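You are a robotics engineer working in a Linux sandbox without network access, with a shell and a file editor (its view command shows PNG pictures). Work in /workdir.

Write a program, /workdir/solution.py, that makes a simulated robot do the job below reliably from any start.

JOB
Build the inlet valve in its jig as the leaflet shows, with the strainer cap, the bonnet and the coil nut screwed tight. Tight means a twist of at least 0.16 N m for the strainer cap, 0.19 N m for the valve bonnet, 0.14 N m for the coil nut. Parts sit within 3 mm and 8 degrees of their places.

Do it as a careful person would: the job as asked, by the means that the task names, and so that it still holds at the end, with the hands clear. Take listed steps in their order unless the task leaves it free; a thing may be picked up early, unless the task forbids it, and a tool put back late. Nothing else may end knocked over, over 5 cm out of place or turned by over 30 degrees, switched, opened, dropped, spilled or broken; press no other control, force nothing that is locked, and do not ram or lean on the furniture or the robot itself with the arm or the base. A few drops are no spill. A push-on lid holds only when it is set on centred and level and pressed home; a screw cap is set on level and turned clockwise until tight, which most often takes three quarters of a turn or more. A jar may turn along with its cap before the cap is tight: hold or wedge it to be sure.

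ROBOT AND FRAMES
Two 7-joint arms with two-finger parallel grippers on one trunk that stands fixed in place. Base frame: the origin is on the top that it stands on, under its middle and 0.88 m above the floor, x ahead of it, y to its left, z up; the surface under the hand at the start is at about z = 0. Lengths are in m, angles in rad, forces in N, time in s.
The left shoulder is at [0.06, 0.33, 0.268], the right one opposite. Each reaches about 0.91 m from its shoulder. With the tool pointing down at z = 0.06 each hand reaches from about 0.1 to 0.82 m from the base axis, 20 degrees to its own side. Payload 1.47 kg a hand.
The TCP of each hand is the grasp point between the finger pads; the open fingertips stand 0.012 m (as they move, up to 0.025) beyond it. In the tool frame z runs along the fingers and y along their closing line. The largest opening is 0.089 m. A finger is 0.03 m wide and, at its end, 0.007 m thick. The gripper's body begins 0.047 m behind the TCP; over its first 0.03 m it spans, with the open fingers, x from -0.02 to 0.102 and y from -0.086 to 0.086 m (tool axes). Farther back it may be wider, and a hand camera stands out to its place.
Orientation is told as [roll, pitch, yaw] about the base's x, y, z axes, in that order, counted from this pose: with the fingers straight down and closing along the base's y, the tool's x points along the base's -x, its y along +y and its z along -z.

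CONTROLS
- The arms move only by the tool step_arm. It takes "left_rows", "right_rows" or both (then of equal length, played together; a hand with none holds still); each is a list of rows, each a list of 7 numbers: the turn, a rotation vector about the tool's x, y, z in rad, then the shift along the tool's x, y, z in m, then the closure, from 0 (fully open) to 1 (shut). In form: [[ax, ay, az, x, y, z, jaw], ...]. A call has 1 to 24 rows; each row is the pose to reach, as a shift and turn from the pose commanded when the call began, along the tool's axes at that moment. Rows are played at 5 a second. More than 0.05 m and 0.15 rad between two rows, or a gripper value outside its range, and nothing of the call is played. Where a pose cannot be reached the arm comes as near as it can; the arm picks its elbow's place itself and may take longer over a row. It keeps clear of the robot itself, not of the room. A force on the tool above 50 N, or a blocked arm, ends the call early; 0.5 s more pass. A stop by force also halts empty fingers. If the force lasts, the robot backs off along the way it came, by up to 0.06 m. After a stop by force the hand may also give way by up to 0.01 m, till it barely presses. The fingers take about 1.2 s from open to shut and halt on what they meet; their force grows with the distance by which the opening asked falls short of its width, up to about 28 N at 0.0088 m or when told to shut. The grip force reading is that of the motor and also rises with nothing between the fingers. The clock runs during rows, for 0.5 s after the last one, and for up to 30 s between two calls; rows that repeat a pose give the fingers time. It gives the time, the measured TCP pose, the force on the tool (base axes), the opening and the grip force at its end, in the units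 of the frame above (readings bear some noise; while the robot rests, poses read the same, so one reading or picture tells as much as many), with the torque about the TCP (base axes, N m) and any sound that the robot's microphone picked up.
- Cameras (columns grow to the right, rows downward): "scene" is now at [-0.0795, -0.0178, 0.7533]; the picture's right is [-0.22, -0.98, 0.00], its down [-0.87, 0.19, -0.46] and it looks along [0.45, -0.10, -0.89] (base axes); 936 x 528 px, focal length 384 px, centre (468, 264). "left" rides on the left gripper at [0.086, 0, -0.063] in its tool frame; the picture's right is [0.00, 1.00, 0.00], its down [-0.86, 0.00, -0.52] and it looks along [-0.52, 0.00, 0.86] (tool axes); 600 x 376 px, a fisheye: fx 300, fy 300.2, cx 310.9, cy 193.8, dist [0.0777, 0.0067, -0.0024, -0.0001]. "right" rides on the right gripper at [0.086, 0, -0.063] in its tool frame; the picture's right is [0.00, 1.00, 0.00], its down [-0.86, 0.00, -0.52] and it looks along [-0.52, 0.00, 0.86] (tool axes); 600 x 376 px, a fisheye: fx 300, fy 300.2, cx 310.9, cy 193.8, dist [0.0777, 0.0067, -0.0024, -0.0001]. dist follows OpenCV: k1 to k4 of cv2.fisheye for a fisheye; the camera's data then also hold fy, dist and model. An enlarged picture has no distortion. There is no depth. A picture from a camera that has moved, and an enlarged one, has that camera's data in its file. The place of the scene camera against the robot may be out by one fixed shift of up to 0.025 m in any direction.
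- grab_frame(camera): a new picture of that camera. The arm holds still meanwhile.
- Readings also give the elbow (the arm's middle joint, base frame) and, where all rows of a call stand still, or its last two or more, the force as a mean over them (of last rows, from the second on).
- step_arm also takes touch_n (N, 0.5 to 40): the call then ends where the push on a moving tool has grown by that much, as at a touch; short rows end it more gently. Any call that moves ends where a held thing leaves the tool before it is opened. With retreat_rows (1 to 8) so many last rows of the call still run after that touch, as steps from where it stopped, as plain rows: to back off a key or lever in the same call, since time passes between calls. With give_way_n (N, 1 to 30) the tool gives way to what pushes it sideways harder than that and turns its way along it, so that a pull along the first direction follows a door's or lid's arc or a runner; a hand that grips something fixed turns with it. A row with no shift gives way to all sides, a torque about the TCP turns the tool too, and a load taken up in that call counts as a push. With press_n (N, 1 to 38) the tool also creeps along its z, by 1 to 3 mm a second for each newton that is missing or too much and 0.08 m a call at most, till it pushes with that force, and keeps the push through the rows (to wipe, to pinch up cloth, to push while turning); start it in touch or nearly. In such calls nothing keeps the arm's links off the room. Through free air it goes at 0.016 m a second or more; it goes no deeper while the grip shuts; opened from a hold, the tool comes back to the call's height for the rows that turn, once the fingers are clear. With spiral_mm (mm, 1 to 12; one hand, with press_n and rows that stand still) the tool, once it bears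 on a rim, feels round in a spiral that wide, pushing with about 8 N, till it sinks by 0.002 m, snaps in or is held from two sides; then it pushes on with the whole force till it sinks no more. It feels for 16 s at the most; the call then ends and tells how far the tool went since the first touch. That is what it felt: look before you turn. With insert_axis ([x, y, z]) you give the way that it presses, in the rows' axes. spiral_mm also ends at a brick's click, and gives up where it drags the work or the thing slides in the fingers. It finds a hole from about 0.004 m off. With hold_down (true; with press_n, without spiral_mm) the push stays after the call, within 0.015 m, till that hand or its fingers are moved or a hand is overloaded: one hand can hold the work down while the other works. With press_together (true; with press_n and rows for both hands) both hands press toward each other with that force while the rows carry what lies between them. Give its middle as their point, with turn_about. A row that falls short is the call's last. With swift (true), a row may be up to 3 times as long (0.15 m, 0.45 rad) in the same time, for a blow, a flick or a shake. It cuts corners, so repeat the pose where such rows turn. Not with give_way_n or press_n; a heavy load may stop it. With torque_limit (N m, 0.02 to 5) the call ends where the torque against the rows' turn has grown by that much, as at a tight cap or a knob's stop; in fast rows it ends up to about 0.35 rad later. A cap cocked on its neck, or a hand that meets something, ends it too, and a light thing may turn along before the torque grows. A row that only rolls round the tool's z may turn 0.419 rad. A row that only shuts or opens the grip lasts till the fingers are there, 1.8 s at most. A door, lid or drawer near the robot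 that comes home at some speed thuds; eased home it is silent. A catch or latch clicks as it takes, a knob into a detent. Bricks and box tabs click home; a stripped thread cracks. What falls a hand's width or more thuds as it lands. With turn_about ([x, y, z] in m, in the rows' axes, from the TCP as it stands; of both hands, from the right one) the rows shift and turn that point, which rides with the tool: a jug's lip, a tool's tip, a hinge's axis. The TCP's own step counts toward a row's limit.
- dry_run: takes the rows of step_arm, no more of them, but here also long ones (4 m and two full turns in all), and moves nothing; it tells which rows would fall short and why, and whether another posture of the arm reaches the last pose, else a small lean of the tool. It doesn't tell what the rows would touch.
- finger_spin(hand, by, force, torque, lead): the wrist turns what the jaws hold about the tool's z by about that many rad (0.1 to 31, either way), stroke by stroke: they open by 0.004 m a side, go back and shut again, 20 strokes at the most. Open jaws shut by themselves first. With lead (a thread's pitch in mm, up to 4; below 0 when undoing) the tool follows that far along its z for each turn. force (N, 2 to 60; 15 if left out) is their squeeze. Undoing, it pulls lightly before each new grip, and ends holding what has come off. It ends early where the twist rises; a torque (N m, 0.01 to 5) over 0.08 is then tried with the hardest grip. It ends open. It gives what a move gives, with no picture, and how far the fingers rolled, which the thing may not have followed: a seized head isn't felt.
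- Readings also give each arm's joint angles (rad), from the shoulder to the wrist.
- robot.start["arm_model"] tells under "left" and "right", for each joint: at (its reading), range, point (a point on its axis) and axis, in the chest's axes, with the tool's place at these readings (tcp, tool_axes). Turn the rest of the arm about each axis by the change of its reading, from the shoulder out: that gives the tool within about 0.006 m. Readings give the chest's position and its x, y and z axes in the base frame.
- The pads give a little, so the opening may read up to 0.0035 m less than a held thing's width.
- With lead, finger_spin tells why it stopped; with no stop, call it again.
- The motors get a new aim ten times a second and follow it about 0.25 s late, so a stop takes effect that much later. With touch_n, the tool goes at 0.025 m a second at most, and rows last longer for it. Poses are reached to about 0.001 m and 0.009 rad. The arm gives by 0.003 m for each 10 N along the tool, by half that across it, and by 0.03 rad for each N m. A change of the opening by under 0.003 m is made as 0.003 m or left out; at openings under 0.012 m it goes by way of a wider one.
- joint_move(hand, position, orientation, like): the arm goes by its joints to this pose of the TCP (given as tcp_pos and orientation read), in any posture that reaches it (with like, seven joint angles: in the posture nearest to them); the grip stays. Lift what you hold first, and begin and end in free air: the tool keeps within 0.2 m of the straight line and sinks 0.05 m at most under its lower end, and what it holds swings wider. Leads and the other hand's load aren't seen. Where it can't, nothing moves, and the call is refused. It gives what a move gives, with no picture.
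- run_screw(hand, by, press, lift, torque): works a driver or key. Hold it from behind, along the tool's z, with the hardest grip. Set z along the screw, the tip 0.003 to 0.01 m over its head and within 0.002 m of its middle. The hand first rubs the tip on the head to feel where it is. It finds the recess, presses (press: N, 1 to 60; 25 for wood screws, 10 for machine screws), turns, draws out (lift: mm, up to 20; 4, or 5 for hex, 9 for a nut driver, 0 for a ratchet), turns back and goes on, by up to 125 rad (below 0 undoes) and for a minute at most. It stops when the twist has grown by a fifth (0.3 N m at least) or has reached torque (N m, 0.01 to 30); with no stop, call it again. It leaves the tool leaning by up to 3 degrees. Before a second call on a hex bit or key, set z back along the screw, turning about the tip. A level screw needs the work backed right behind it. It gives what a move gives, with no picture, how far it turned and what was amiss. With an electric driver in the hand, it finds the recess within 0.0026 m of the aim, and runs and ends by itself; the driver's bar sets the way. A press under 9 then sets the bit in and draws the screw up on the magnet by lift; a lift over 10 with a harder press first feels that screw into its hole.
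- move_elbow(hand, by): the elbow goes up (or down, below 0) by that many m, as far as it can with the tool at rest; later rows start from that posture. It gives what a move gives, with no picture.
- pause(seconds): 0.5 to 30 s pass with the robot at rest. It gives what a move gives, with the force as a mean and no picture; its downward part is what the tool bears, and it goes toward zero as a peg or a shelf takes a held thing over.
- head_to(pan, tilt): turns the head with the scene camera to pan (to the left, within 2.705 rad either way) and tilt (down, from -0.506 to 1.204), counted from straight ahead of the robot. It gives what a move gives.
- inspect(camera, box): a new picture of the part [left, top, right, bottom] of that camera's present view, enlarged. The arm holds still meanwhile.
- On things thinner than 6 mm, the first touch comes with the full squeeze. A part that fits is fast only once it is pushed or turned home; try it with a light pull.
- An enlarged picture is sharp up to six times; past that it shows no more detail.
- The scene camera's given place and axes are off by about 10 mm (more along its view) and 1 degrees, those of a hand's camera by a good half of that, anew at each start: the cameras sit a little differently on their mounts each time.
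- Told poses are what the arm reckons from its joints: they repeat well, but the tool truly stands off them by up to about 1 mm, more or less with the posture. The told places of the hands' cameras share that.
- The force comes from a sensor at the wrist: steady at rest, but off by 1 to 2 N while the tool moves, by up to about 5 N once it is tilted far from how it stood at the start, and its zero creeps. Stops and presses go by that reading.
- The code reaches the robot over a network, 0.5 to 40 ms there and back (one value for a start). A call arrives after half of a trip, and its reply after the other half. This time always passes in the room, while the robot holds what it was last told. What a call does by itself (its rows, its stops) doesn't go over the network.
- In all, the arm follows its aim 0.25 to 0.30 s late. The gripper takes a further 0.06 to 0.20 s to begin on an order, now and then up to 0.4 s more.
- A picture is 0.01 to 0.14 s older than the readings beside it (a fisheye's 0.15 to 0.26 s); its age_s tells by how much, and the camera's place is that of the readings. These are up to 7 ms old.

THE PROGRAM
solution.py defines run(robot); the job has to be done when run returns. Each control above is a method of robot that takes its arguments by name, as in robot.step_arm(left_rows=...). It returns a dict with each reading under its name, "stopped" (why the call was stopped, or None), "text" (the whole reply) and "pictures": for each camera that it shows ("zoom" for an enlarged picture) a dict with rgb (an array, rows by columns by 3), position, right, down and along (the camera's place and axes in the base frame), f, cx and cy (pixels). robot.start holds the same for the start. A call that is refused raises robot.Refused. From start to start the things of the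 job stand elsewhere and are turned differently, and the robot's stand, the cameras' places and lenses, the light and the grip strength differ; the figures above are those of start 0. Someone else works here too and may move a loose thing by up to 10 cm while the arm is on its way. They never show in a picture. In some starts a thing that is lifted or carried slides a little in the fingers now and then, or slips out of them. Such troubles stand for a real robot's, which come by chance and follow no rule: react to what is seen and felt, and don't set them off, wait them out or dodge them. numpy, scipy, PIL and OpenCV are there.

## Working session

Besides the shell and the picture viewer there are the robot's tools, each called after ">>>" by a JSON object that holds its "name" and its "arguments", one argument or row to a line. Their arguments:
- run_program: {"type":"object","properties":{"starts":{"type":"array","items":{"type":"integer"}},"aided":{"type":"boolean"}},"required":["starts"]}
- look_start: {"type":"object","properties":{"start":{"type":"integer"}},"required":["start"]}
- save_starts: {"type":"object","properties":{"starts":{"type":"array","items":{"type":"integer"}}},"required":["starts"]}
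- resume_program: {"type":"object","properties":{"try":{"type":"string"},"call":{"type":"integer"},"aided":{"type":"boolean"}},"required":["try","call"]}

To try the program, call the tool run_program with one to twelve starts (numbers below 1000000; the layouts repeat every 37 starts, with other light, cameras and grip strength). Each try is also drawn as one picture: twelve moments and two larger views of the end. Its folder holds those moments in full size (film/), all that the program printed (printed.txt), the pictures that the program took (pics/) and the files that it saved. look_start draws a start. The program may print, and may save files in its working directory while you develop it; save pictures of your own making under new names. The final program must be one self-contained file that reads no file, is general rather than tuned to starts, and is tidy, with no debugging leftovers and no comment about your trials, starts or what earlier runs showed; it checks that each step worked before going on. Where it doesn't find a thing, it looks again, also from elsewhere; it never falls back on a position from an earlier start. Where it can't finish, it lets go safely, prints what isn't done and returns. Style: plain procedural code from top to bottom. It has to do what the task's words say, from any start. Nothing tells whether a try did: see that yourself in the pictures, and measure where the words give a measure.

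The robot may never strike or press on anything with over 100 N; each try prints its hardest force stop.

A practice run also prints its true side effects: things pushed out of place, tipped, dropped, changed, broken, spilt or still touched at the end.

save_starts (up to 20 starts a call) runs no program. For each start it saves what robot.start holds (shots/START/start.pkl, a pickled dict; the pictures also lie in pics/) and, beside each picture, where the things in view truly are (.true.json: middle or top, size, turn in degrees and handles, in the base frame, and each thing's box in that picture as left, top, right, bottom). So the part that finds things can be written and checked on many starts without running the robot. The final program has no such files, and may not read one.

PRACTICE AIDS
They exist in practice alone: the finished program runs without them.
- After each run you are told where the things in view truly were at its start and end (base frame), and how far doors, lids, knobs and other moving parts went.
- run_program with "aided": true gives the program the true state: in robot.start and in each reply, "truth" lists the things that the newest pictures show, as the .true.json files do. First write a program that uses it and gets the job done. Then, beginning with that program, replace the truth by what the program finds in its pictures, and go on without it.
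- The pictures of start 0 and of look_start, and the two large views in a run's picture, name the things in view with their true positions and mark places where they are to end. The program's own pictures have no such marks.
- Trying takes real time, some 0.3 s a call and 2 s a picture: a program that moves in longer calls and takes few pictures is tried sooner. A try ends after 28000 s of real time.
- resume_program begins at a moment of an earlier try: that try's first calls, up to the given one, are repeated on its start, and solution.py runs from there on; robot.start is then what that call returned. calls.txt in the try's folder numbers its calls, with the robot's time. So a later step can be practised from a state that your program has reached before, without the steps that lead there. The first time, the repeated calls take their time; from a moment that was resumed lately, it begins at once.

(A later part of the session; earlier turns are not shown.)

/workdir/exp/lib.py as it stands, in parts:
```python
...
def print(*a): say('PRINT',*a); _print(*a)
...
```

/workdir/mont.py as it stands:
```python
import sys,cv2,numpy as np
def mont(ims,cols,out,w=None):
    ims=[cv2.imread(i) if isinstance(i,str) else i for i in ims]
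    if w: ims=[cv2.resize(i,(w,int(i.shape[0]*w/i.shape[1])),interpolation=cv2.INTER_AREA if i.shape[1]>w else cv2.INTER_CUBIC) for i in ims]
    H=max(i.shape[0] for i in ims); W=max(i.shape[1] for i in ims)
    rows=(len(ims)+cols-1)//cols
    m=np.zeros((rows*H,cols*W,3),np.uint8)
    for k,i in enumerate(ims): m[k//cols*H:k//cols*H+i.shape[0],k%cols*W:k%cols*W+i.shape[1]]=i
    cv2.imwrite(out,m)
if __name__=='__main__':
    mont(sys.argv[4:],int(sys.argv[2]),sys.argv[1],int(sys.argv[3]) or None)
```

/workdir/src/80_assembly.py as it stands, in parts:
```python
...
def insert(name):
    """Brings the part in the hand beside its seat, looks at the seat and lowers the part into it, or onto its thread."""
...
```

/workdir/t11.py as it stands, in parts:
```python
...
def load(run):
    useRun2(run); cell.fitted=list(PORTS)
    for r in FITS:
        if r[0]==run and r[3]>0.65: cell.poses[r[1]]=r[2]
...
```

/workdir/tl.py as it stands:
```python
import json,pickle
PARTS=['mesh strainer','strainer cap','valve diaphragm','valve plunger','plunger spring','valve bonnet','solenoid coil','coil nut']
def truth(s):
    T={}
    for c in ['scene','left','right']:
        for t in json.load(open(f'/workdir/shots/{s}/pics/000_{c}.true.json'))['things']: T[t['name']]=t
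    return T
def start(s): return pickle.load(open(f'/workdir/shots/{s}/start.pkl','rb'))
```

>>> {"name": "run_program", "arguments": {
  "starts": [1120,1125,1128,1136,1137,1142,1143,1144],
  "aided": true
}}

```text
start 1120: the program ran to its end; ended at 1186 s after 491 calls; force stops 0; side effects: none; picture: runs/037_start1120/film.png
truly, at the start (base frame, m): mesh strainer middle [0.366, -0.158, 0.03], turned 56.0 degrees; valve diaphragm middle [0.416, -0.034, 0.022], turned 50.0 degrees; valve plunger middle [0.241, -0.243, 0.033], turned -28.0 degrees; plunger spring middle [0.429, -0.193, 0.02], turned 142.0 degrees; solenoid coil middle [0.146, -0.114, 0.026], turned -41.0 degrees; strainer cap middle [0.196, 0.056, 0.024], turned 168.0 degrees; valve bonnet middle [0.379, -0.266, 0.029], turned -133.0 degrees; coil nut middle [0.301, -0.33, 0.019], turned 119.0 degrees; power switch middle [0.314, -0.445, 0.246], turned to 0.0 degrees (shut 0.0, open 70.0); humidity dial middle [0.315, -0.485, 0.348], turned to 0.0 degrees (shut 0.0, open 270.0); blower switch middle [0.314, -0.525, 0.246], turned to 0.0 degrees (shut 0.0, open 70.0); water valve lever middle [0.206, -0.475, 0.065], turned to 0.0 degrees (shut 0.0, open 90.0); inlet valve body middle [0.265, -0.119, 0.03], turned -90.0 degrees; valve kit board middle [0.3, -0.12, 0.015], turned -90.0 degrees; valve leaflet middle [0.634, -0.148, 0.133], turned -73.0 degrees; humidifier door middle [0.268, -0.789, 0.297], turned to 0.1 degrees (shut 0.0, open 112.0)
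truly, at the end (base frame, m): mesh strainer middle [0.265, -0.08, 0.04], turned 78.0 degrees; valve diaphragm middle [0.265, -0.148, 0.046], turned 49.0 degrees; valve plunger middle [0.264, -0.148, 0.061], turned -6.0 degrees; plunger spring middle [0.264, -0.149, 0.082], turned 142.0 degrees; solenoid coil middle [0.269, -0.147, 0.08], turned -90.0 degrees; strainer cap middle [0.265, -0.08, 0.052], turned 145.0 degrees; valve bonnet middle [0.265, -0.148, 0.076], turned 101.0 degrees; coil nut middle [0.265, -0.148, 0.106], turned 163.0 degrees; water panel carton middle [0.323, 0.338, 0.082], turned -90.0 degrees; humidity dial middle [0.315, -0.485, 0.348], turned to 0.0 degrees (shut 0.0, open 270.0); new pad frame middle [0.392, 0.421, 0.029], turned -92.0 degrees; power switch middle [0.314, -0.445, 0.246], turned to 0.0 degrees (shut 0.0, open 70.0); blower switch middle [0.314, -0.525, 0.246], turned to 0.0 degrees (shut 0.0, open 70.0)
truly, parts that move: power switch turns from 0 (shut) to 70 (open) degrees: 0 at the start, 0 to 0 on the way, 0 at the end; humidity dial turns from 0 (shut) to 270 (open) degrees: 0 at the start, 0 to 0 on the way, 0 at the end; blower switch turns from 0 (shut) to 70 (open) degrees: 0 at the start, 0 to 0 on the way, 0 at the end; water valve lever turns from 0 (shut) to 90 (open) degrees: 0 at the start, 0 to 0 on the way, 0 at the end; humidifier door turns from 0 (shut) to 112 (open) degrees: 0.1 at the start, 0.1 to 0.1 on the way, 0.1 at the end
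The valve is built.
real 1450 cpu 124 MB 489

start 1125: the program ran to its end; ended at 1282 s after 556 calls; force stops 0; side effects: none; picture: runs/037_start1125/film.png
truly, at the start (base frame, m): mesh strainer middle [0.288, 0.092, 0.03], turned -43.0 degrees; valve diaphragm middle [0.295, -0.308, 0.022], turned 157.0 degrees; valve plunger middle [0.198, -0.07, 0.033], turned 20.0 degrees; plunger spring middle [0.282, -0.371, 0.008], turned 136.0 degrees; solenoid coil middle [0.393, -0.249, 0.03], turned -32.0 degrees; strainer cap middle [0.163, -0.215, 0.024], turned 91.0 degrees; valve bonnet middle [0.48, -0.161, 0.017], turned 16.0 degrees; coil nut middle [0.185, -0.023, 0.019], turned 17.0 degrees; power switch middle [0.314, -0.445, 0.246], turned to 0.0 degrees (shut 0.0, open 70.0); humidity dial middle [0.315, -0.485, 0.348], turned to 0.0 degrees (shut 0.0, open 270.0); blower switch middle [0.314, -0.525, 0.246], turned to 0.0 degrees (shut 0.0, open 70.0); inlet valve body middle [0.265, -0.119, 0.03], turned -90.0 degrees; water valve lever middle [0.206, -0.475, 0.065], turned to 0.0 degrees (shut 0.0, open 90.0); valve kit board middle [0.3, -0.12, 0.015], turned -90.0 degrees; valve leaflet middle [0.61, -0.176, 0.133], turned -88.0 degrees; water panel carton middle [0.323, 0.338, 0.082], turned -90.0 degrees
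truly, at the end (base frame, m): mesh strainer middle [0.265, -0.079, 0.04], turned -43.0 degrees; valve diaphragm middle [0.265, -0.147, 0.046], turned 174.0 degrees; valve plunger middle [0.265, -0.147, 0.061], turned -4.0 degrees; plunger spring middle [0.264, -0.147, 0.082], turned -135.0 degrees; solenoid coil middle [0.269, -0.148, 0.08], turned -92.0 degrees; strainer cap middle [0.265, -0.08, 0.052], turned 23.0 degrees; valve bonnet middle [0.265, -0.148, 0.076], turned 56.0 degrees; coil nut middle [0.265, -0.148, 0.106], turned 17.0 degrees; humidity dial middle [0.315, -0.485, 0.348], turned to 0.0 degrees (shut 0.0, open 270.0); water panel carton middle [0.323, 0.338, 0.082], turned -90.0 degrees; power switch middle [0.314, -0.445, 0.246], turned to 0.0 degrees (shut 0.0, open 70.0); new pad frame middle [0.392, 0.421, 0.029], turned -92.0 degrees; blower switch middle [0.314, -0.525, 0.246], turned to 0.0 degrees (shut 0.0, open 70.0)
truly, parts that move: power switch turns from 0 (shut) to 70 (open) degrees: 0 at the start, 0 to 0 on the way, 0 at the end; humidity dial turns from 0 (shut) to 270 (open) degrees: 0 at the start, 0 to 0 on the way, 0 at the end; blower switch turns from 0 (shut) to 70 (open) degrees: 0 at the start, 0 to 0 on the way, 0 at the end; water valve lever turns from 0 (shut) to 90 (open) degrees: 0 at the start, 0 to 0 on the way, 0 at the end
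Trouble: the mesh strainer has swung in the fingers.
The valve is built.
real 1473 cpu 134 MB 464

start 1128: the program ran to its end; ended at 1145 s after 464 calls; force stops 0; side effects: none; picture: runs/037_start1128/film.png
truly, at the start (base frame, m): mesh strainer middle [0.165, 0.071, 0.03], turned 115.0 degrees; valve diaphragm middle [0.233, -0.261, 0.022], turned -94.0 degrees; valve plunger middle [0.451, 0.069, 0.021], turned -162.0 degrees; plunger spring middle [0.24, -0.005, 0.02], turned 26.0 degrees; solenoid coil middle [0.405, -0.032, 0.03], turned 30.0 degrees; strainer cap middle [0.423, -0.185, 0.024], turned 72.0 degrees; valve bonnet middle [0.441, -0.254, 0.024], turned -3.0 degrees; coil nut middle [0.171, -0.019, 0.019], turned 131.0 degrees; power switch middle [0.314, -0.445, 0.246], turned to 0.0 degrees (shut 0.0, open 70.0); humidity dial middle [0.315, -0.485, 0.348], turned to 0.0 degrees (shut 0.0, open 270.0); blower switch middle [0.314, -0.525, 0.246], turned to 0.0 degrees (shut 0.0, open 70.0); inlet valve body middle [0.265, -0.119, 0.03], turned -90.0 degrees; valve kit board middle [0.3, -0.12, 0.015], turned -90.0 degrees; valve leaflet middle [0.639, -0.148, 0.133], turned -73.0 degrees; water panel carton middle [0.323, 0.338, 0.082], turned -90.0 degrees; water valve lever middle [0.206, -0.475, 0.065], turned to 0.0 degrees (shut 0.0, open 90.0)
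truly, at the end (base frame, m): valve diaphragm middle [0.265, -0.149, 0.046], turned -94.0 degrees; valve plunger middle [0.265, -0.149, 0.061], turned 176.0 degrees; plunger spring middle [0.266, -0.149, 0.082], turned 27.0 degrees; solenoid coil middle [0.269, -0.148, 0.08], turned -90.0 degrees; strainer cap middle [0.265, -0.08, 0.052], turned 71.0 degrees; valve bonnet middle [0.265, -0.148, 0.076], turned 81.0 degrees; coil nut middle [0.265, -0.148, 0.106], turned 109.0 degrees; water panel carton middle [0.323, 0.338, 0.082], turned -90.0 degrees; humidity dial middle [0.315, -0.485, 0.348], turned to 0.0 degrees (shut 0.0, open 270.0); new pad frame middle [0.392, 0.421, 0.029], turned -92.0 degrees; power switch middle [0.314, -0.445, 0.246], turned to 0.0 degrees (shut 0.0, open 70.0); blower switch middle [0.314, -0.525, 0.246], turned to 0.0 degrees (shut 0.0, open 70.0)
truly, parts that move: power switch turns from 0 (shut) to 70 (open) degrees: 0 at the start, 0 to 0 on the way, 0 at the end; humidity dial turns from 0 (shut) to 270 (open) degrees: 0 at the start, 0 to 0 on the way, 0 at the end; blower switch turns from 0 (shut) to 70 (open) degrees: 0 at the start, 0 to 0 on the way, 0 at the end; water valve lever turns from 0 (shut) to 90 (open) degrees: 0 at the start, 0 to 0 on the way, 0 at the end
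The valve is built.
real 1324 cpu 123 MB 464

start 1136: the program ran to its end; ended at 1321 s after 555 calls; force stops 0; side effects: none; picture: runs/037_start1136/film.png
truly, at the start (base frame, m): mesh strainer middle [0.334, -0.106, 0.03], turned -128.0 degrees; valve diaphragm middle [0.175, 0.082, 0.022], turned 163.0 degrees; valve plunger middle [0.139, -0.252, 0.006], turned 91.0 degrees; plunger spring middle [0.179, -0.127, 0.02], turned 53.0 degrees; solenoid coil middle [0.379, -0.272, 0.03], turned 143.0 degrees; strainer cap middle [0.316, 0.029, 0.024], turned -84.0 degrees; valve bonnet middle [0.443, 0.08, 0.023], turned 9.0 degrees; coil nut middle [0.22, -0.345, 0.019], turned -14.0 degrees; power switch middle [0.314, -0.445, 0.246], turned to 0.0 degrees (shut 0.0, open 70.0); humidity dial middle [0.315, -0.485, 0.348], turned to 0.0 degrees (shut 0.0, open 270.0); blower switch middle [0.314, -0.525, 0.246], turned to 0.0 degrees (shut 0.0, open 70.0); valve leaflet middle [0.622, -0.137, 0.133], turned -98.0 degrees; water valve lever middle [0.206, -0.475, 0.065], turned to 0.0 degrees (shut 0.0, open 90.0); inlet valve body middle [0.265, -0.119, 0.03], turned -90.0 degrees; valve kit board middle [0.3, -0.12, 0.015], turned -90.0 degrees; water panel carton middle [0.323, 0.338, 0.082], turned -90.0 degrees
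truly, at the end (base frame, m): mesh strainer middle [0.265, -0.081, 0.04], turned -105.0 degrees; valve diaphragm middle [0.265, -0.149, 0.046], turned -178.0 degrees; valve plunger middle [0.265, -0.149, 0.061], turned 11.0 degrees; plunger spring middle [0.265, -0.149, 0.082], turned 53.0 degrees; solenoid coil middle [0.269, -0.149, 0.08], turned -89.0 degrees; strainer cap middle [0.265, -0.081, 0.052], turned -84.0 degrees; valve bonnet middle [0.265, -0.149, 0.076], turned 35.0 degrees; coil nut middle [0.265, -0.149, 0.106], turned 120.0 degrees; humidity dial middle [0.315, -0.485, 0.348], turned to 0.0 degrees (shut 0.0, open 270.0); water panel carton middle [0.323, 0.338, 0.082], turned -90.0 degrees; power switch middle [0.314, -0.445, 0.246], turned to 0.0 degrees (shut 0.0, open 70.0); new pad frame middle [0.392, 0.421, 0.029], turned -92.0 degrees; blower switch middle [0.314, -0.525, 0.246], turned to 0.0 degrees (shut 0.0, open 70.0)
truly, parts that move: power switch turns from 0 (shut) to 70 (open) degrees: 0 at the start, 0 to 0 on the way, 0 at the end; humidity dial turns from 0 (shut) to 270 (open) degrees: 0 at the start, 0 to 0 on the way, 0 at the end; blower switch turns from 0 (shut) to 70 (open) degrees: 0 at the start, 0 to 0 on the way, 0 at the end; water valve lever turns from 0 (shut) to 90 (open) degrees: 0 at the start, 0 to 0 on the way, 0 at the end
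The valve is built.
real 1591 cpu 146 MB 459

start 1137: the program ran to its end; ended at 2162 s after 1051 calls; force stops 0; side effects: none; picture: runs/037_start1137/film.png
truly, at the start (base frame, m): mesh strainer middle [0.15, 0.032, 0.018], turned 142.0 degrees; valve diaphragm middle [0.202, -0.225, 0.022], turned -73.0 degrees; valve plunger middle [0.281, 0.086, 0.033], turned -31.0 degrees; plunger spring middle [0.315, 0.132, 0.008], turned 60.0 degrees; solenoid coil middle [0.336, -0.065, 0.03], turned 163.0 degrees; strainer cap middle [0.178, -0.079, 0.024], turned -118.0 degrees; valve bonnet middle [0.433, 0.009, 0.037], turned 87.0 degrees; coil nut middle [0.287, -0.324, 0.019], turned 15.0 degrees; power switch middle [0.314, -0.445, 0.246], turned to 0.0 degrees (shut 0.0, open 70.0); humidity dial middle [0.315, -0.485, 0.348], turned to 0.0 degrees (shut 0.0, open 270.0); water panel carton middle [0.323, 0.338, 0.082], turned -90.0 degrees; valve leaflet middle [0.586, -0.162, 0.133], turned -88.0 degrees; blower switch middle [0.314, -0.525, 0.246], turned to 0.0 degrees (shut 0.0, open 70.0); inlet valve body middle [0.265, -0.119, 0.03], turned -90.0 degrees; valve kit board middle [0.3, -0.12, 0.015], turned -90.0 degrees; new pad frame middle [0.392, 0.421, 0.029], turned -92.0 degrees
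truly, at the end (base frame, m): mesh strainer middle [0.265, -0.08, 0.04], turned -34.0 degrees; valve diaphragm middle [0.265, -0.149, 0.046], turned -73.0 degrees; valve plunger middle [0.265, -0.148, 0.061], turned -31.0 degrees; plunger spring middle [0.265, -0.149, 0.082], turned 173.0 degrees; solenoid coil middle [0.336, -0.065, 0.03], turned 163.0 degrees; strainer cap middle [0.265, -0.08, 0.052], turned -117.0 degrees; valve bonnet middle [0.357, 0.083, 0.037], turned -121.0 degrees; coil nut middle [0.287, -0.324, 0.019], turned 15.0 degrees; water panel carton middle [0.323, 0.338, 0.082], turned -90.0 degrees; humidity dial middle [0.315, -0.485, 0.348], turned to 0.0 degrees (shut 0.0, open 270.0); new pad frame middle [0.392, 0.421, 0.029], turned -92.0 degrees; power switch middle [0.314, -0.445, 0.246], turned to 0.0 degrees (shut 0.0, open 70.0); blower switch middle [0.314, -0.525, 0.246], turned to 0.0 degrees (shut 0.0, open 70.0)
truly, parts that move: power switch turns from 0 (shut) to 70 (open) degrees: 0 at the start, 0 to 0 on the way, 0 at the end; humidity dial turns from 0 (shut) to 270 (open) degrees: 0 at the start, 0 to 0 on the way, 0 at the end; blower switch turns from 0 (shut) to 70 (open) degrees: 0 at the start, 0 to 0 on the way, 0 at the end; water valve lever turns from 0 (shut) to 90 (open) degrees: 0 at the start, 0 to 0 on the way, 0 at the end
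Trouble: the valve bonnet isn't in sight.
Trouble: the mesh strainer didn't come up with the hand.
Trouble: the valve bonnet isn't in sight.
Trouble: the valve bonnet isn't in sight.
Not done: valve bonnet, solenoid coil, coil nut.
real 2403 cpu 737 MB 348

start 1142: the program ran to its end; ended at 1147 s after 463 calls; force stops 0; side effects: none; picture: runs/037_start1142/film.png
truly, at the start (base frame, m): mesh strainer middle [0.268, 0.05, 0.03], turned -22.0 degrees; valve diaphragm middle [0.236, -0.287, 0.022], turned 131.0 degrees; valve plunger middle [0.329, -0.254, 0.033], turned -60.0 degrees; plunger spring middle [0.42, -0.125, 0.02], turned -74.0 degrees; solenoid coil middle [0.365, -0.354, 0.03], turned 144.0 degrees; strainer cap middle [0.165, -0.195, 0.024], turned 45.0 degrees; valve bonnet middle [0.197, -0.12, 0.029], turned -30.0 degrees; coil nut middle [0.343, -0.167, 0.019], turned 159.0 degrees; power switch middle [0.314, -0.495, 0.246], turned to 0.0 degrees (shut 0.0, open 70.0); humidity dial middle [0.315, -0.535, 0.348], turned to 0.0 degrees (shut 0.0, open 270.0); blower switch middle [0.314, -0.575, 0.246], turned to 0.0 degrees (shut 0.0, open 70.0); water valve lever middle [0.206, -0.525, 0.065], turned to 0.0 degrees (shut 0.0, open 90.0); inlet valve body middle [0.265, -0.169, 0.03], turned -90.0 degrees; valve kit board middle [0.3, -0.17, 0.015], turned -90.0 degrees; valve leaflet middle [0.627, -0.244, 0.133], turned -85.0 degrees; water panel carton middle [0.323, 0.288, 0.082], turned -90.0 degrees
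truly, at the end (base frame, m): mesh strainer middle [0.265, -0.13, 0.04], turned -45.0 degrees; valve diaphragm middle [0.264, -0.198, 0.046], turned 131.0 degrees; valve plunger middle [0.264, -0.198, 0.061], turned -60.0 degrees; plunger spring middle [0.264, -0.198, 0.082], turned -96.0 degrees; solenoid coil middle [0.269, -0.197, 0.08], turned -90.0 degrees; strainer cap middle [0.265, -0.13, 0.052], turned 67.0 degrees; valve bonnet middle [0.265, -0.198, 0.076], turned 34.0 degrees; coil nut middle [0.265, -0.198, 0.106], turned -123.0 degrees; water panel carton middle [0.323, 0.288, 0.082], turned -90.0 degrees; humidity dial middle [0.315, -0.535, 0.348], turned to 0.0 degrees (shut 0.0, open 270.0); new pad frame middle [0.392, 0.371, 0.029], turned -92.0 degrees; power switch middle [0.314, -0.495, 0.246], turned to 0.0 degrees (shut 0.0, open 70.0)
truly, parts that move: power switch turns from 0 (shut) to 70 (open) degrees: 0 at the start, 0 to 0 on the way, 0 at the end; humidity dial turns from 0 (shut) to 270 (open) degrees: 0 at the start, 0 to 0 on the way, 0 at the end; blower switch turns from 0 (shut) to 70 (open) degrees: 0 at the start, 0 to 0 on the way, 0 at the end; water valve lever turns from 0 (shut) to 90 (open) degrees: 0 at the start, 0 to 0 on the way, 0 at the end
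The valve is built.
real 1305 cpu 96 MB 470

start 1143: the program ran to its end; ended at 1141 s after 491 calls; force stops 0; side effects: none; picture: runs/037_start1143/film.png
truly, at the start (base frame, m): mesh strainer middle [0.322, -0.046, 0.03], turned -166.0 degrees; valve diaphragm middle [0.327, -0.3, 0.022], turned -1.0 degrees; valve plunger middle [0.328, -0.175, 0.033], turned -47.0 degrees; plunger spring middle [0.172, 0.119, 0.02], turned -126.0 degrees; solenoid coil middle [0.378, -0.237, 0.03], turned 85.0 degrees; strainer cap middle [0.186, -0.191, 0.024], turned 39.0 degrees; valve bonnet middle [0.398, -0.17, 0.029], turned -148.0 degrees; coil nut middle [0.331, 0.012, 0.019], turned 31.0 degrees; power switch middle [0.314, -0.445, 0.246], turned to 0.0 degrees (shut 0.0, open 70.0); humidity dial middle [0.315, -0.485, 0.348], turned to 0.0 degrees (shut 0.0, open 270.0); blower switch middle [0.314, -0.525, 0.246], turned to 0.0 degrees (shut 0.0, open 70.0); water valve lever middle [0.206, -0.475, 0.065], turned to 0.0 degrees (shut 0.0, open 90.0); valve leaflet middle [0.615, -0.147, 0.133], turned -92.0 degrees; valve kit board middle [0.3, -0.12, 0.015], turned -90.0 degrees; inlet valve body middle [0.265, -0.119, 0.03], turned -90.0 degrees; water panel carton middle [0.323, 0.338, 0.082], turned -90.0 degrees
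truly, at the end (base frame, m): mesh strainer middle [0.266, -0.08, 0.04], turned -168.0 degrees; valve diaphragm middle [0.264, -0.148, 0.046], turned -7.0 degrees; valve plunger middle [0.264, -0.148, 0.061], turned -50.0 degrees; plunger spring middle [0.263, -0.148, 0.082], turned -134.0 degrees; solenoid coil middle [0.268, -0.148, 0.08], turned -90.0 degrees; strainer cap middle [0.265, -0.08, 0.052], turned 60.0 degrees; valve bonnet middle [0.265, -0.148, 0.076], turned -102.0 degrees; coil nut middle [0.265, -0.148, 0.106], turned 0.0 degrees; water panel carton middle [0.323, 0.338, 0.082], turned -90.0 degrees; humidity dial middle [0.315, -0.485, 0.348], turned to 0.0 degrees (shut 0.0, open 270.0); new pad frame middle [0.392, 0.421, 0.029], turned -92.0 degrees; power switch middle [0.314, -0.445, 0.246], turned to 0.0 degrees (shut 0.0, open 70.0); blower switch middle [0.314, -0.525, 0.246], turned to 0.0 degrees (shut 0.0, open 70.0)
truly, parts that move: power switch turns from 0 (shut) to 70 (open) degrees: 0 at the start, 0 to 0 on the way, 0 at the end; humidity dial turns from 0 (shut) to 270 (open) degrees: 0 at the start, 0 to 0 on the way, 0 at the end; blower switch turns from 0 (shut) to 70 (open) degrees: 0 at the start, 0 to 0 on the way, 0 at the end; water valve lever turns from 0 (shut) to 90 (open) degrees: 0 at the start, 0 to 0 on the way, 0 at the end; humidifier door turns from 0 (shut) to 112 (open) degrees: 0.1 at the start, 0.1 to 0.1 on the way, 0.1 at the end
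Trouble: the valve bonnet didn't come up with the hand.
Trouble: the valve bonnet has slipped out of the fingers.
Trouble: the valve bonnet isn't where it was.
The valve is built.
real 1367 cpu 103 MB 490

start 1144: the program ran to its end; ended at 988 s after 504 calls; force stops 0; side effects: none; picture: runs/037_start1144/film.png
truly, at the start (base frame, m): mesh strainer middle [0.222, 0.019, 0.03], turned -177.0 degrees; valve diaphragm middle [0.419, -0.308, 0.022], turned -13.0 degrees; valve plunger middle [0.222, 0.084, 0.033], turned 129.0 degrees; plunger spring middle [0.333, -0.06, 0.02], turned -151.0 degrees; solenoid coil middle [0.337, -0.378, 0.024], turned -120.0 degrees; strainer cap middle [0.395, 0.066, 0.024], turned -144.0 degrees; valve bonnet middle [0.188, -0.373, 0.024], turned -98.0 degrees; coil nut middle [0.278, -0.286, 0.019], turned 25.0 degrees; power switch middle [0.314, -0.445, 0.246], turned to 0.0 degrees (shut 0.0, open 70.0); humidity dial middle [0.315, -0.485, 0.348], turned to 0.0 degrees (shut 0.0, open 270.0); blower switch middle [0.314, -0.525, 0.246], turned to 0.0 degrees (shut 0.0, open 70.0); valve leaflet middle [0.623, -0.073, 0.133], turned -96.0 degrees; water valve lever middle [0.206, -0.475, 0.065], turned to 0.0 degrees (shut 0.0, open 90.0); inlet valve body middle [0.265, -0.119, 0.03], turned -90.0 degrees; valve kit board middle [0.3, -0.12, 0.015], turned -90.0 degrees; water panel carton middle [0.323, 0.338, 0.082], turned -90.0 degrees
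truly, at the end (base frame, m): mesh strainer middle [0.264, -0.081, 0.04], turned -177.0 degrees; valve diaphragm middle [0.266, -0.148, 0.046], turned -174.0 degrees; valve plunger middle [0.266, -0.148, 0.061], turned 152.0 degrees; plunger spring middle [0.266, -0.148, 0.082], turned -151.0 degrees; solenoid coil middle [0.337, -0.378, 0.024], turned -120.0 degrees; strainer cap middle [0.265, -0.08, 0.052], turned -144.0 degrees; valve bonnet middle [0.188, -0.373, 0.024], turned -98.0 degrees; coil nut middle [0.278, -0.286, 0.019], turned 25.0 degrees; water panel carton middle [0.323, 0.338, 0.082], turned -90.0 degrees; humidity dial middle [0.315, -0.485, 0.348], turned to 0.0 degrees (shut 0.0, open 270.0); new pad frame middle [0.392, 0.421, 0.029], turned -92.0 degrees; power switch middle [0.314, -0.445, 0.246], turned to 0.0 degrees (shut 0.0, open 70.0); blower switch middle [0.314, -0.525, 0.246], turned to 0.0 degrees (shut 0.0, open 70.0)
truly, parts that move: power switch turns from 0 (shut) to 70 (open) degrees: 0 at the start, 0 to 0 on the way, 0 at the end; humidity dial turns from 0 (shut) to 270 (open) degrees: 0 at the start, 0 to 0 on the way, 0 at the end; blower switch turns from 0 (shut) to 70 (open) degrees: 0 at the start, 0 to 0 on the way, 0 at the end; water valve lever turns from 0 (shut) to 90 (open) degrees: 0 at the start, 0 to 0 on the way, 0 at the end; humidifier door turns from 0 (shut) to 112 (open) degrees: 0.1 at the start, 0.1 to 0.1 on the way, 0.1 at the end
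Trouble: there is no room to take the valve bonnet.
Trouble: there is no room to take the valve bonnet.
Trouble: there is no room to take the valve bonnet.
Trouble: there is no room to take the valve bonnet.
Trouble: there is no room to take the valve bonnet.
Trouble: there is no room to take the valve bonnet.
Trouble: there is no room to take the valve bonnet.
Trouble: there is no room to take the valve bonnet.
Trouble: there is no room to take the valve bonnet.
Trouble: there is no room to take the valve bonnet.
Not done: valve bonnet, solenoid coil, coil nut.
real 1145 cpu 217 MB 342
```

```bash
cd /workdir; cut -c1-220 runs/037_start1137/log.txt | head -50; python3 - <<'E'
import pickle
for r in ('037_start1137','037_start1144'):
    T=pickle.load(open(f'/workdir/runs/{r}/truth.pkl','rb')); print(T['valve bonnet'])
E
python3 - <<'E'
import sys; sys.path.insert(0,'/workdir')
import tl
for n in range(37):
    T=tl.truth(n); b=T.get('valve bonnet'); print(n, b and (b['centre'],b['tilt'],b['yaw']),end=' | ')
E
```

```text
[  15.5]     POSTURE left [ 0.32 -0.27 -0.03  1.86  0.13  1.6  -2.24] like [ 0.91  0.06 -0.    1.63 -0.    1.46 -2.62] got [ 0.63  0.06  0.29  1.63 -0.02  1.45 -2.61]
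[  19.9]     POSTURE left [ 0.96 -0.11  0.11  1.79  0.02  1.13 -2.21] like [ 1.27 -0.01  0.    2.02 -0.    1.14 -1.87] got [ 1.03 -0.01  0.24  2.02  0.    1.14 -1.87]
[  25.6]     POSTURE left [ 1.03 -0.01  0.24  2.02  0.    1.14 -1.87] like [ 1.1  -0.01  0.02  2.    0.02  0.83  0.89] got [ 0.89 -0.01  0.22  2.    0.02  0.83  0.89]
[  71.4] survey 0
[ 106.6] measure coil nut (287.0,-324.0,19.0) tilt 0.0 az -90 truth [ 287. -324.   19.] tilt 0
[ 121.3] measure valve diaphragm (202.1,-225.0,22.0) tilt 0.0 az -90 truth [ 202. -225.   22.] tilt 0
[ 128.7] measure valve bonnet ('NOT at', array([0.4331, 0.0056, 0.0291])) 
[ 148.1] measure valve bonnet ('NOT at', array([ 0.4983, -0.3885,  0.0171])) 
[ 152.8] measure valve bonnet ('NOT at', array([ 0.3087, -0.0569,  0.0291])) 
[ 171.1] measure valve bonnet ('NOT at', array([0.4331, 0.0056, 0.0291])) 
[ 187.6] measure valve bonnet ('NOT at', array([ 0.2623, -0.128 ,  0.0716])) 
[ 197.0] measure valve bonnet ('NOT at', array([ 0.4983, -0.3885,  0.0171])) 
[ 201.7] measure valve bonnet ('NOT at', array([ 0.2825, -0.0933,  0.0672])) 
[ 209.1] measure valve bonnet ('NOT at', array([ 0.3381, -0.0634,  0.0503])) 
[ 209.1] survey 1
[ 261.6] measure valve bonnet ('NOT at', array([0.3594, 0.0815, 0.0291])) 
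[ 267.2] measure valve bonnet ('NOT at', array([0.3911, 0.1079, 0.0291])) 
[ 292.5] measure valve bonnet ('NOT at', array([ 0.2558, -0.1131,  0.0651])) 
[ 312.4] measure valve bonnet ('NOT at', array([0.3594, 0.0815, 0.0291])) 
[ 319.1] measure valve bonnet ('NOT at', array([ 0.3181, -0.0846,  0.0678])) 
[ 319.1] survey 2
[ 340.9]     POSTURE right [ 0.87  0.37  0.02  1.41 -0.08  1.62  2.86] like [ 1.29 -0.02  0.01  1.91 -0.07  1.51  2.88] got [ 1.07 -0.02  0.22  1.91 -0.07  1.51  2.88]
[ 372.4] measure valve bonnet ('NOT at', array([0.3572, 0.0841, 0.0346])) 
[ 385.2] measure valve bonnet ('NOT at', array([0.3893, 0.0919, 0.0291])) 
[ 421.1] measure valve bonnet ('NOT at', array([0.3572, 0.0841, 0.0346])) 
[ 434.7] measure valve bonnet ('NOT at', array([ 0.2691, -0.1421,  0.0582])) 
[ 452.8] measure valve bonnet ('NOT at', array([ 0.2736, -0.1139,  0.0781])) 
[ 452.8] survey 3
[ 510.0] measure valve bonnet ('NOT at', array([0.3532, 0.083 , 0.0317])) 
[ 521.8] measure valve bonnet ('NOT at', array([0.3732, 0.1098, 0.0291])) 
[ 526.0] measure valve bonnet ('NOT at', array([0.3945, 0.1115, 0.0291])) 
[ 532.0] measure valve bonnet ('NOT at', array([ 0.4385, -0.3784,  0.0291])) 
[ 562.1] measure valve bonnet ('NOT at', array([0.3532, 0.083 , 0.0317])) 
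[ 579.6] measure valve bonnet ('NOT at', array([0.3732, 0.1098, 0.0291])) 
[ 585.5] measure valve bonnet ('NOT at', array([ 0.2801, -0.1375,  0.048 ])) 
[ 594.9] measure valve bonnet ('NOT at', array([0.3945, 0.1115, 0.0291])) 
[ 594.9] PRINT Trouble: the valve bonnet isn't in sight.
[ 611.0] measure solenoid coil (336.8,-60.9,30.1) tilt 0.2 az 88 truth [336. -65.  30.] tilt 0
[ 627.3] measure strainer cap (178.0,-79.1,24.0) tilt 0.0 az -90 truth [178. -79.  24.] tilt 0
[ 646.4] measure mesh strainer (149.9,32.2,18.0) tilt 0.0 az -90 truth [150.  32.  18.] tilt 0
[ 655.8] measure valve plunger ('NOT at', array([0.4374, 0.0077, 0.0185])) 
[ 659.1] measure valve plunger ('NOT at', array([0.4374, 0.0077, 0.0185])) 
[ 674.7] measure valve plunger (280.9,85.9,33.0) tilt 0.0 az -90 truth [281.  86.  33.] tilt 0
[ 696.4] measure plunger spring (315.0,132.2,8.0) tilt 0.0 az -90 truth [315. 132.   8.] tilt 0
[ 696.4] ===== mesh strainer
[ 696.4] pick left mesh strainer pitch 0 w 15.2 cost 0.31 [ 1.3 -0.4 -0.   2.7 -0.   0.8 -0.1]
[ 708.1]   sight mesh strainer True moved [0.2569 0.0165 0.    ] truth [150.  32.  18.] tilt 0
[ 715.0]   picked w 15.0 grip 27.1 held [-0.0431  0.     34.9001] F [0.1, -0.6, -0.2]
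[ 717.2]     step_arm {} -> stopped in row 8 (left hand): the held thing left the tool; the commanded pose is now the measured one  xyz [150.   32.4 128.7] F [-0.3, -0.6, -0.7] T [0.11, -0.05, 0.02] w 0.0
[ 717.2] PRINT Trouble: the mesh strainer didn't come up with the hand.
{'name': 'valve bonnet', 'centre': [0.357, 0.083, 0.037], 'size': [0.05, 0.05, 0.071], 'yaw': -121.0, 'tilt': 90, 'foot_top_z': [0.002, 0.072]}
{'name': 'valve bonnet', 'centre': [0.188, -0.373, 0.024], 'size': [0.05, 0.05, 0.071], 'yaw': -98.0, 'tilt': 126, 'foot_top_z': [-0.023, 0.07]}
0 ([0.394, -0.005, 0.029], 113, 140.0) | 1 ([0.445, -0.275, 0.023], 126, -35.0) | 2 ([0.205, -0.344, 0.029], 113, -161.0) | 3 ([0.401, -0.188, 0.029], 113, -20.0) | 4 ([0.096, -0.062, 0.017], 113, 132.0) | 5 ([0.209, -0.087, 0.029], 113, 62.0) | 6 ([0.2, -0.305, 0.029], 113, -64.0) | 7 ([0.406, -0.33, 0.029], 113, -176.0) | 8 ([0.165, -0.08, 0.029], 113, -94.0) | 9 ([0.453, -0.27, 0.024], 126, 17.0) | 10 ([0.379, -0.266, 0.029], 113, -133.0) | 11 ([0.179, -0.053, 0.029], 114, -174.0) | 12 ([0.413, 0.042, 0.029], 113, -148.0) | 13 ([0.42, -0.261, 0.029], 113, -77.0) | 14 ([0.305, 0.083, 0.029], 113, 169.0) | 15 ([0.48, -0.161, 0.017], 113, 16.0) | 16 ([0.478, -0.158, 0.017], 113, -91.0) | 17 ([0.412, -0.164, 0.029], 113, 27.0) | 18 ([0.441, -0.254, 0.024], 126, -3.0) | 19 ([0.425, -0.208, 0.029], 113, -97.0) | 20 ([0.197, -0.036, 0.029], 113, 4.0) | 21 ([0.418, -0.338, 0.029], 114, 1.0) | 22 ([0.304, 0.014, 0.029], 113, -107.0) | 23 ([0.402, 0.025, 0.029], 113, -56.0) | 24 ([0.334, -0.33, 0.029], 113, 101.0) | 25 ([0.188, -0.335, 0.029], 113, 4.0) | 26 ([0.443, 0.08, 0.023], 126, 9.0) | 27 ([0.433, 0.009, 0.037], 90, 87.0) | 28 ([0.295, 0.008, 0.029], 113, -135.0) | 29 ([0.336, -0.113, 0.029], 113, 84.0) | 30 ([0.245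, -0.265, 0.029], 113, -97.0) | 31 ([0.196, -0.048, 0.029], 113, 39.0) | 32 ([0.197, -0.12, 0.029], 113, -30.0) | 33 ([0.398, -0.17, 0.029], 113, -148.0) | 34 ([0.188, -0.373, 0.024], 126, -98.0) | 35 ([0.434, -0.167, 0.023], 96, 166.0) | 36 ([0.239, -0.359, 0.023], 96, 66.0) | 
```

```bash
cd /workdir && cut -c1-220 runs/037_start1144/log.txt | sed -n '1,12p;/===== valve bonnet/,+4p'; cat show.py
```

```text
[  12.6]     POSTURE left [ 0.32 -0.27 -0.04  1.87  0.12  1.6  -2.24] like [ 0.91  0.05  0.    1.64  0.    1.45 -2.62] got [ 0.64  0.05  0.28  1.63 -0.01  1.46 -2.62]
[  17.7]     POSTURE left [ 0.99 -0.11  0.07  1.8   0.02  1.13 -2.22] like [ 1.27 -0.02 -0.    2.03 -0.    1.14 -1.87] got [ 1.06 -0.02  0.2   2.03  0.    1.14 -1.88]
[  23.4]     POSTURE left [ 1.06 -0.02  0.2   2.03  0.    1.14 -1.88] like [ 1.12 -0.02  0.    2.01  0.02  0.82  0.89] got [ 0.92 -0.02  0.2   2.01  0.03  0.82  0.88]
[  68.9] survey 0
[ 103.0] measure coil nut (278.3,-286.1,19.0) tilt 0.0 az -90 truth [ 278. -286.   19.] tilt 0
[ 125.0] measure valve diaphragm (419.3,-308.1,22.0) tilt 0.0 az -90 truth [ 419. -308.   22.] tilt 0
[ 163.9]     POSTURE right [ 0.36 -0.84  0.24  2.33 -0.16  1.59  1.83] like [ 0.5  -1.18  0.37  1.83 -0.08  1.98  0.95] got [ 1.08 -0.96  0.39  1.8  -0.34  2.09  1.41]
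[ 163.9] measure valve bonnet (188.5,-373.5,22.9) tilt 125.7 az -69 truth [ 188. -373.   24.] tilt 126
[ 196.7] measure solenoid coil (333.6,-376.2,24.9) tilt 25.1 az -90 truth [ 337. -378.   24.] tilt 24
[ 213.8] measure strainer cap (395.5,66.0,24.0) tilt 0.0 az -90 truth [395.  66.  24.] tilt 0
[ 228.1] measure mesh strainer (222.4,19.1,30.0) tilt 0.0 az -90 truth [222.  19.  30.] tilt 0
[ 252.8] measure valve plunger ('NOT at', array([ 0.3153, -0.3692,  0.0185])) 
[ 665.0] ===== valve bonnet
[ 665.0] PRINT Trouble: there is no room to take the valve bonnet.
[ 684.6]     POSTURE right [ 0.39 -0.85  0.22  2.33 -0.17  1.6   1.84] like [ 0.53 -1.19  0.35  1.84 -0.09  1.99  0.95] got [ 1.07 -1.    0.38  1.81 -0.33  2.09  1.39]
[ 695.2] measure valve bonnet (188.6,-373.7,23.2) tilt 125.5 az -69 truth [ 188. -373.   24.] tilt 126
[ 695.2] --again valve bonnet
"""python3 show.py RUN [cols width idx...]"""
import sys,pickle,cv2
from mont import mont
S=pickle.load(open('runs/'+sys.argv[1]+'/shots.pkl','rb'))
if len(sys.argv)==2: print([(i,s.tag,s.t) for i,s in enumerate(S)]); sys.exit()
ims=[]
for i in map(int,sys.argv[4:]):
    im=cv2.imdecode(S[i].rgb,1)[...,::-1].copy(); cv2.putText(im,f'{i} {S[i].tag}',(5,30),0,0.9,(255,0,255),2); ims.append(im)
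mont(ims,int(sys.argv[2]),'pics/a.png',int(sys.argv[3]))
```

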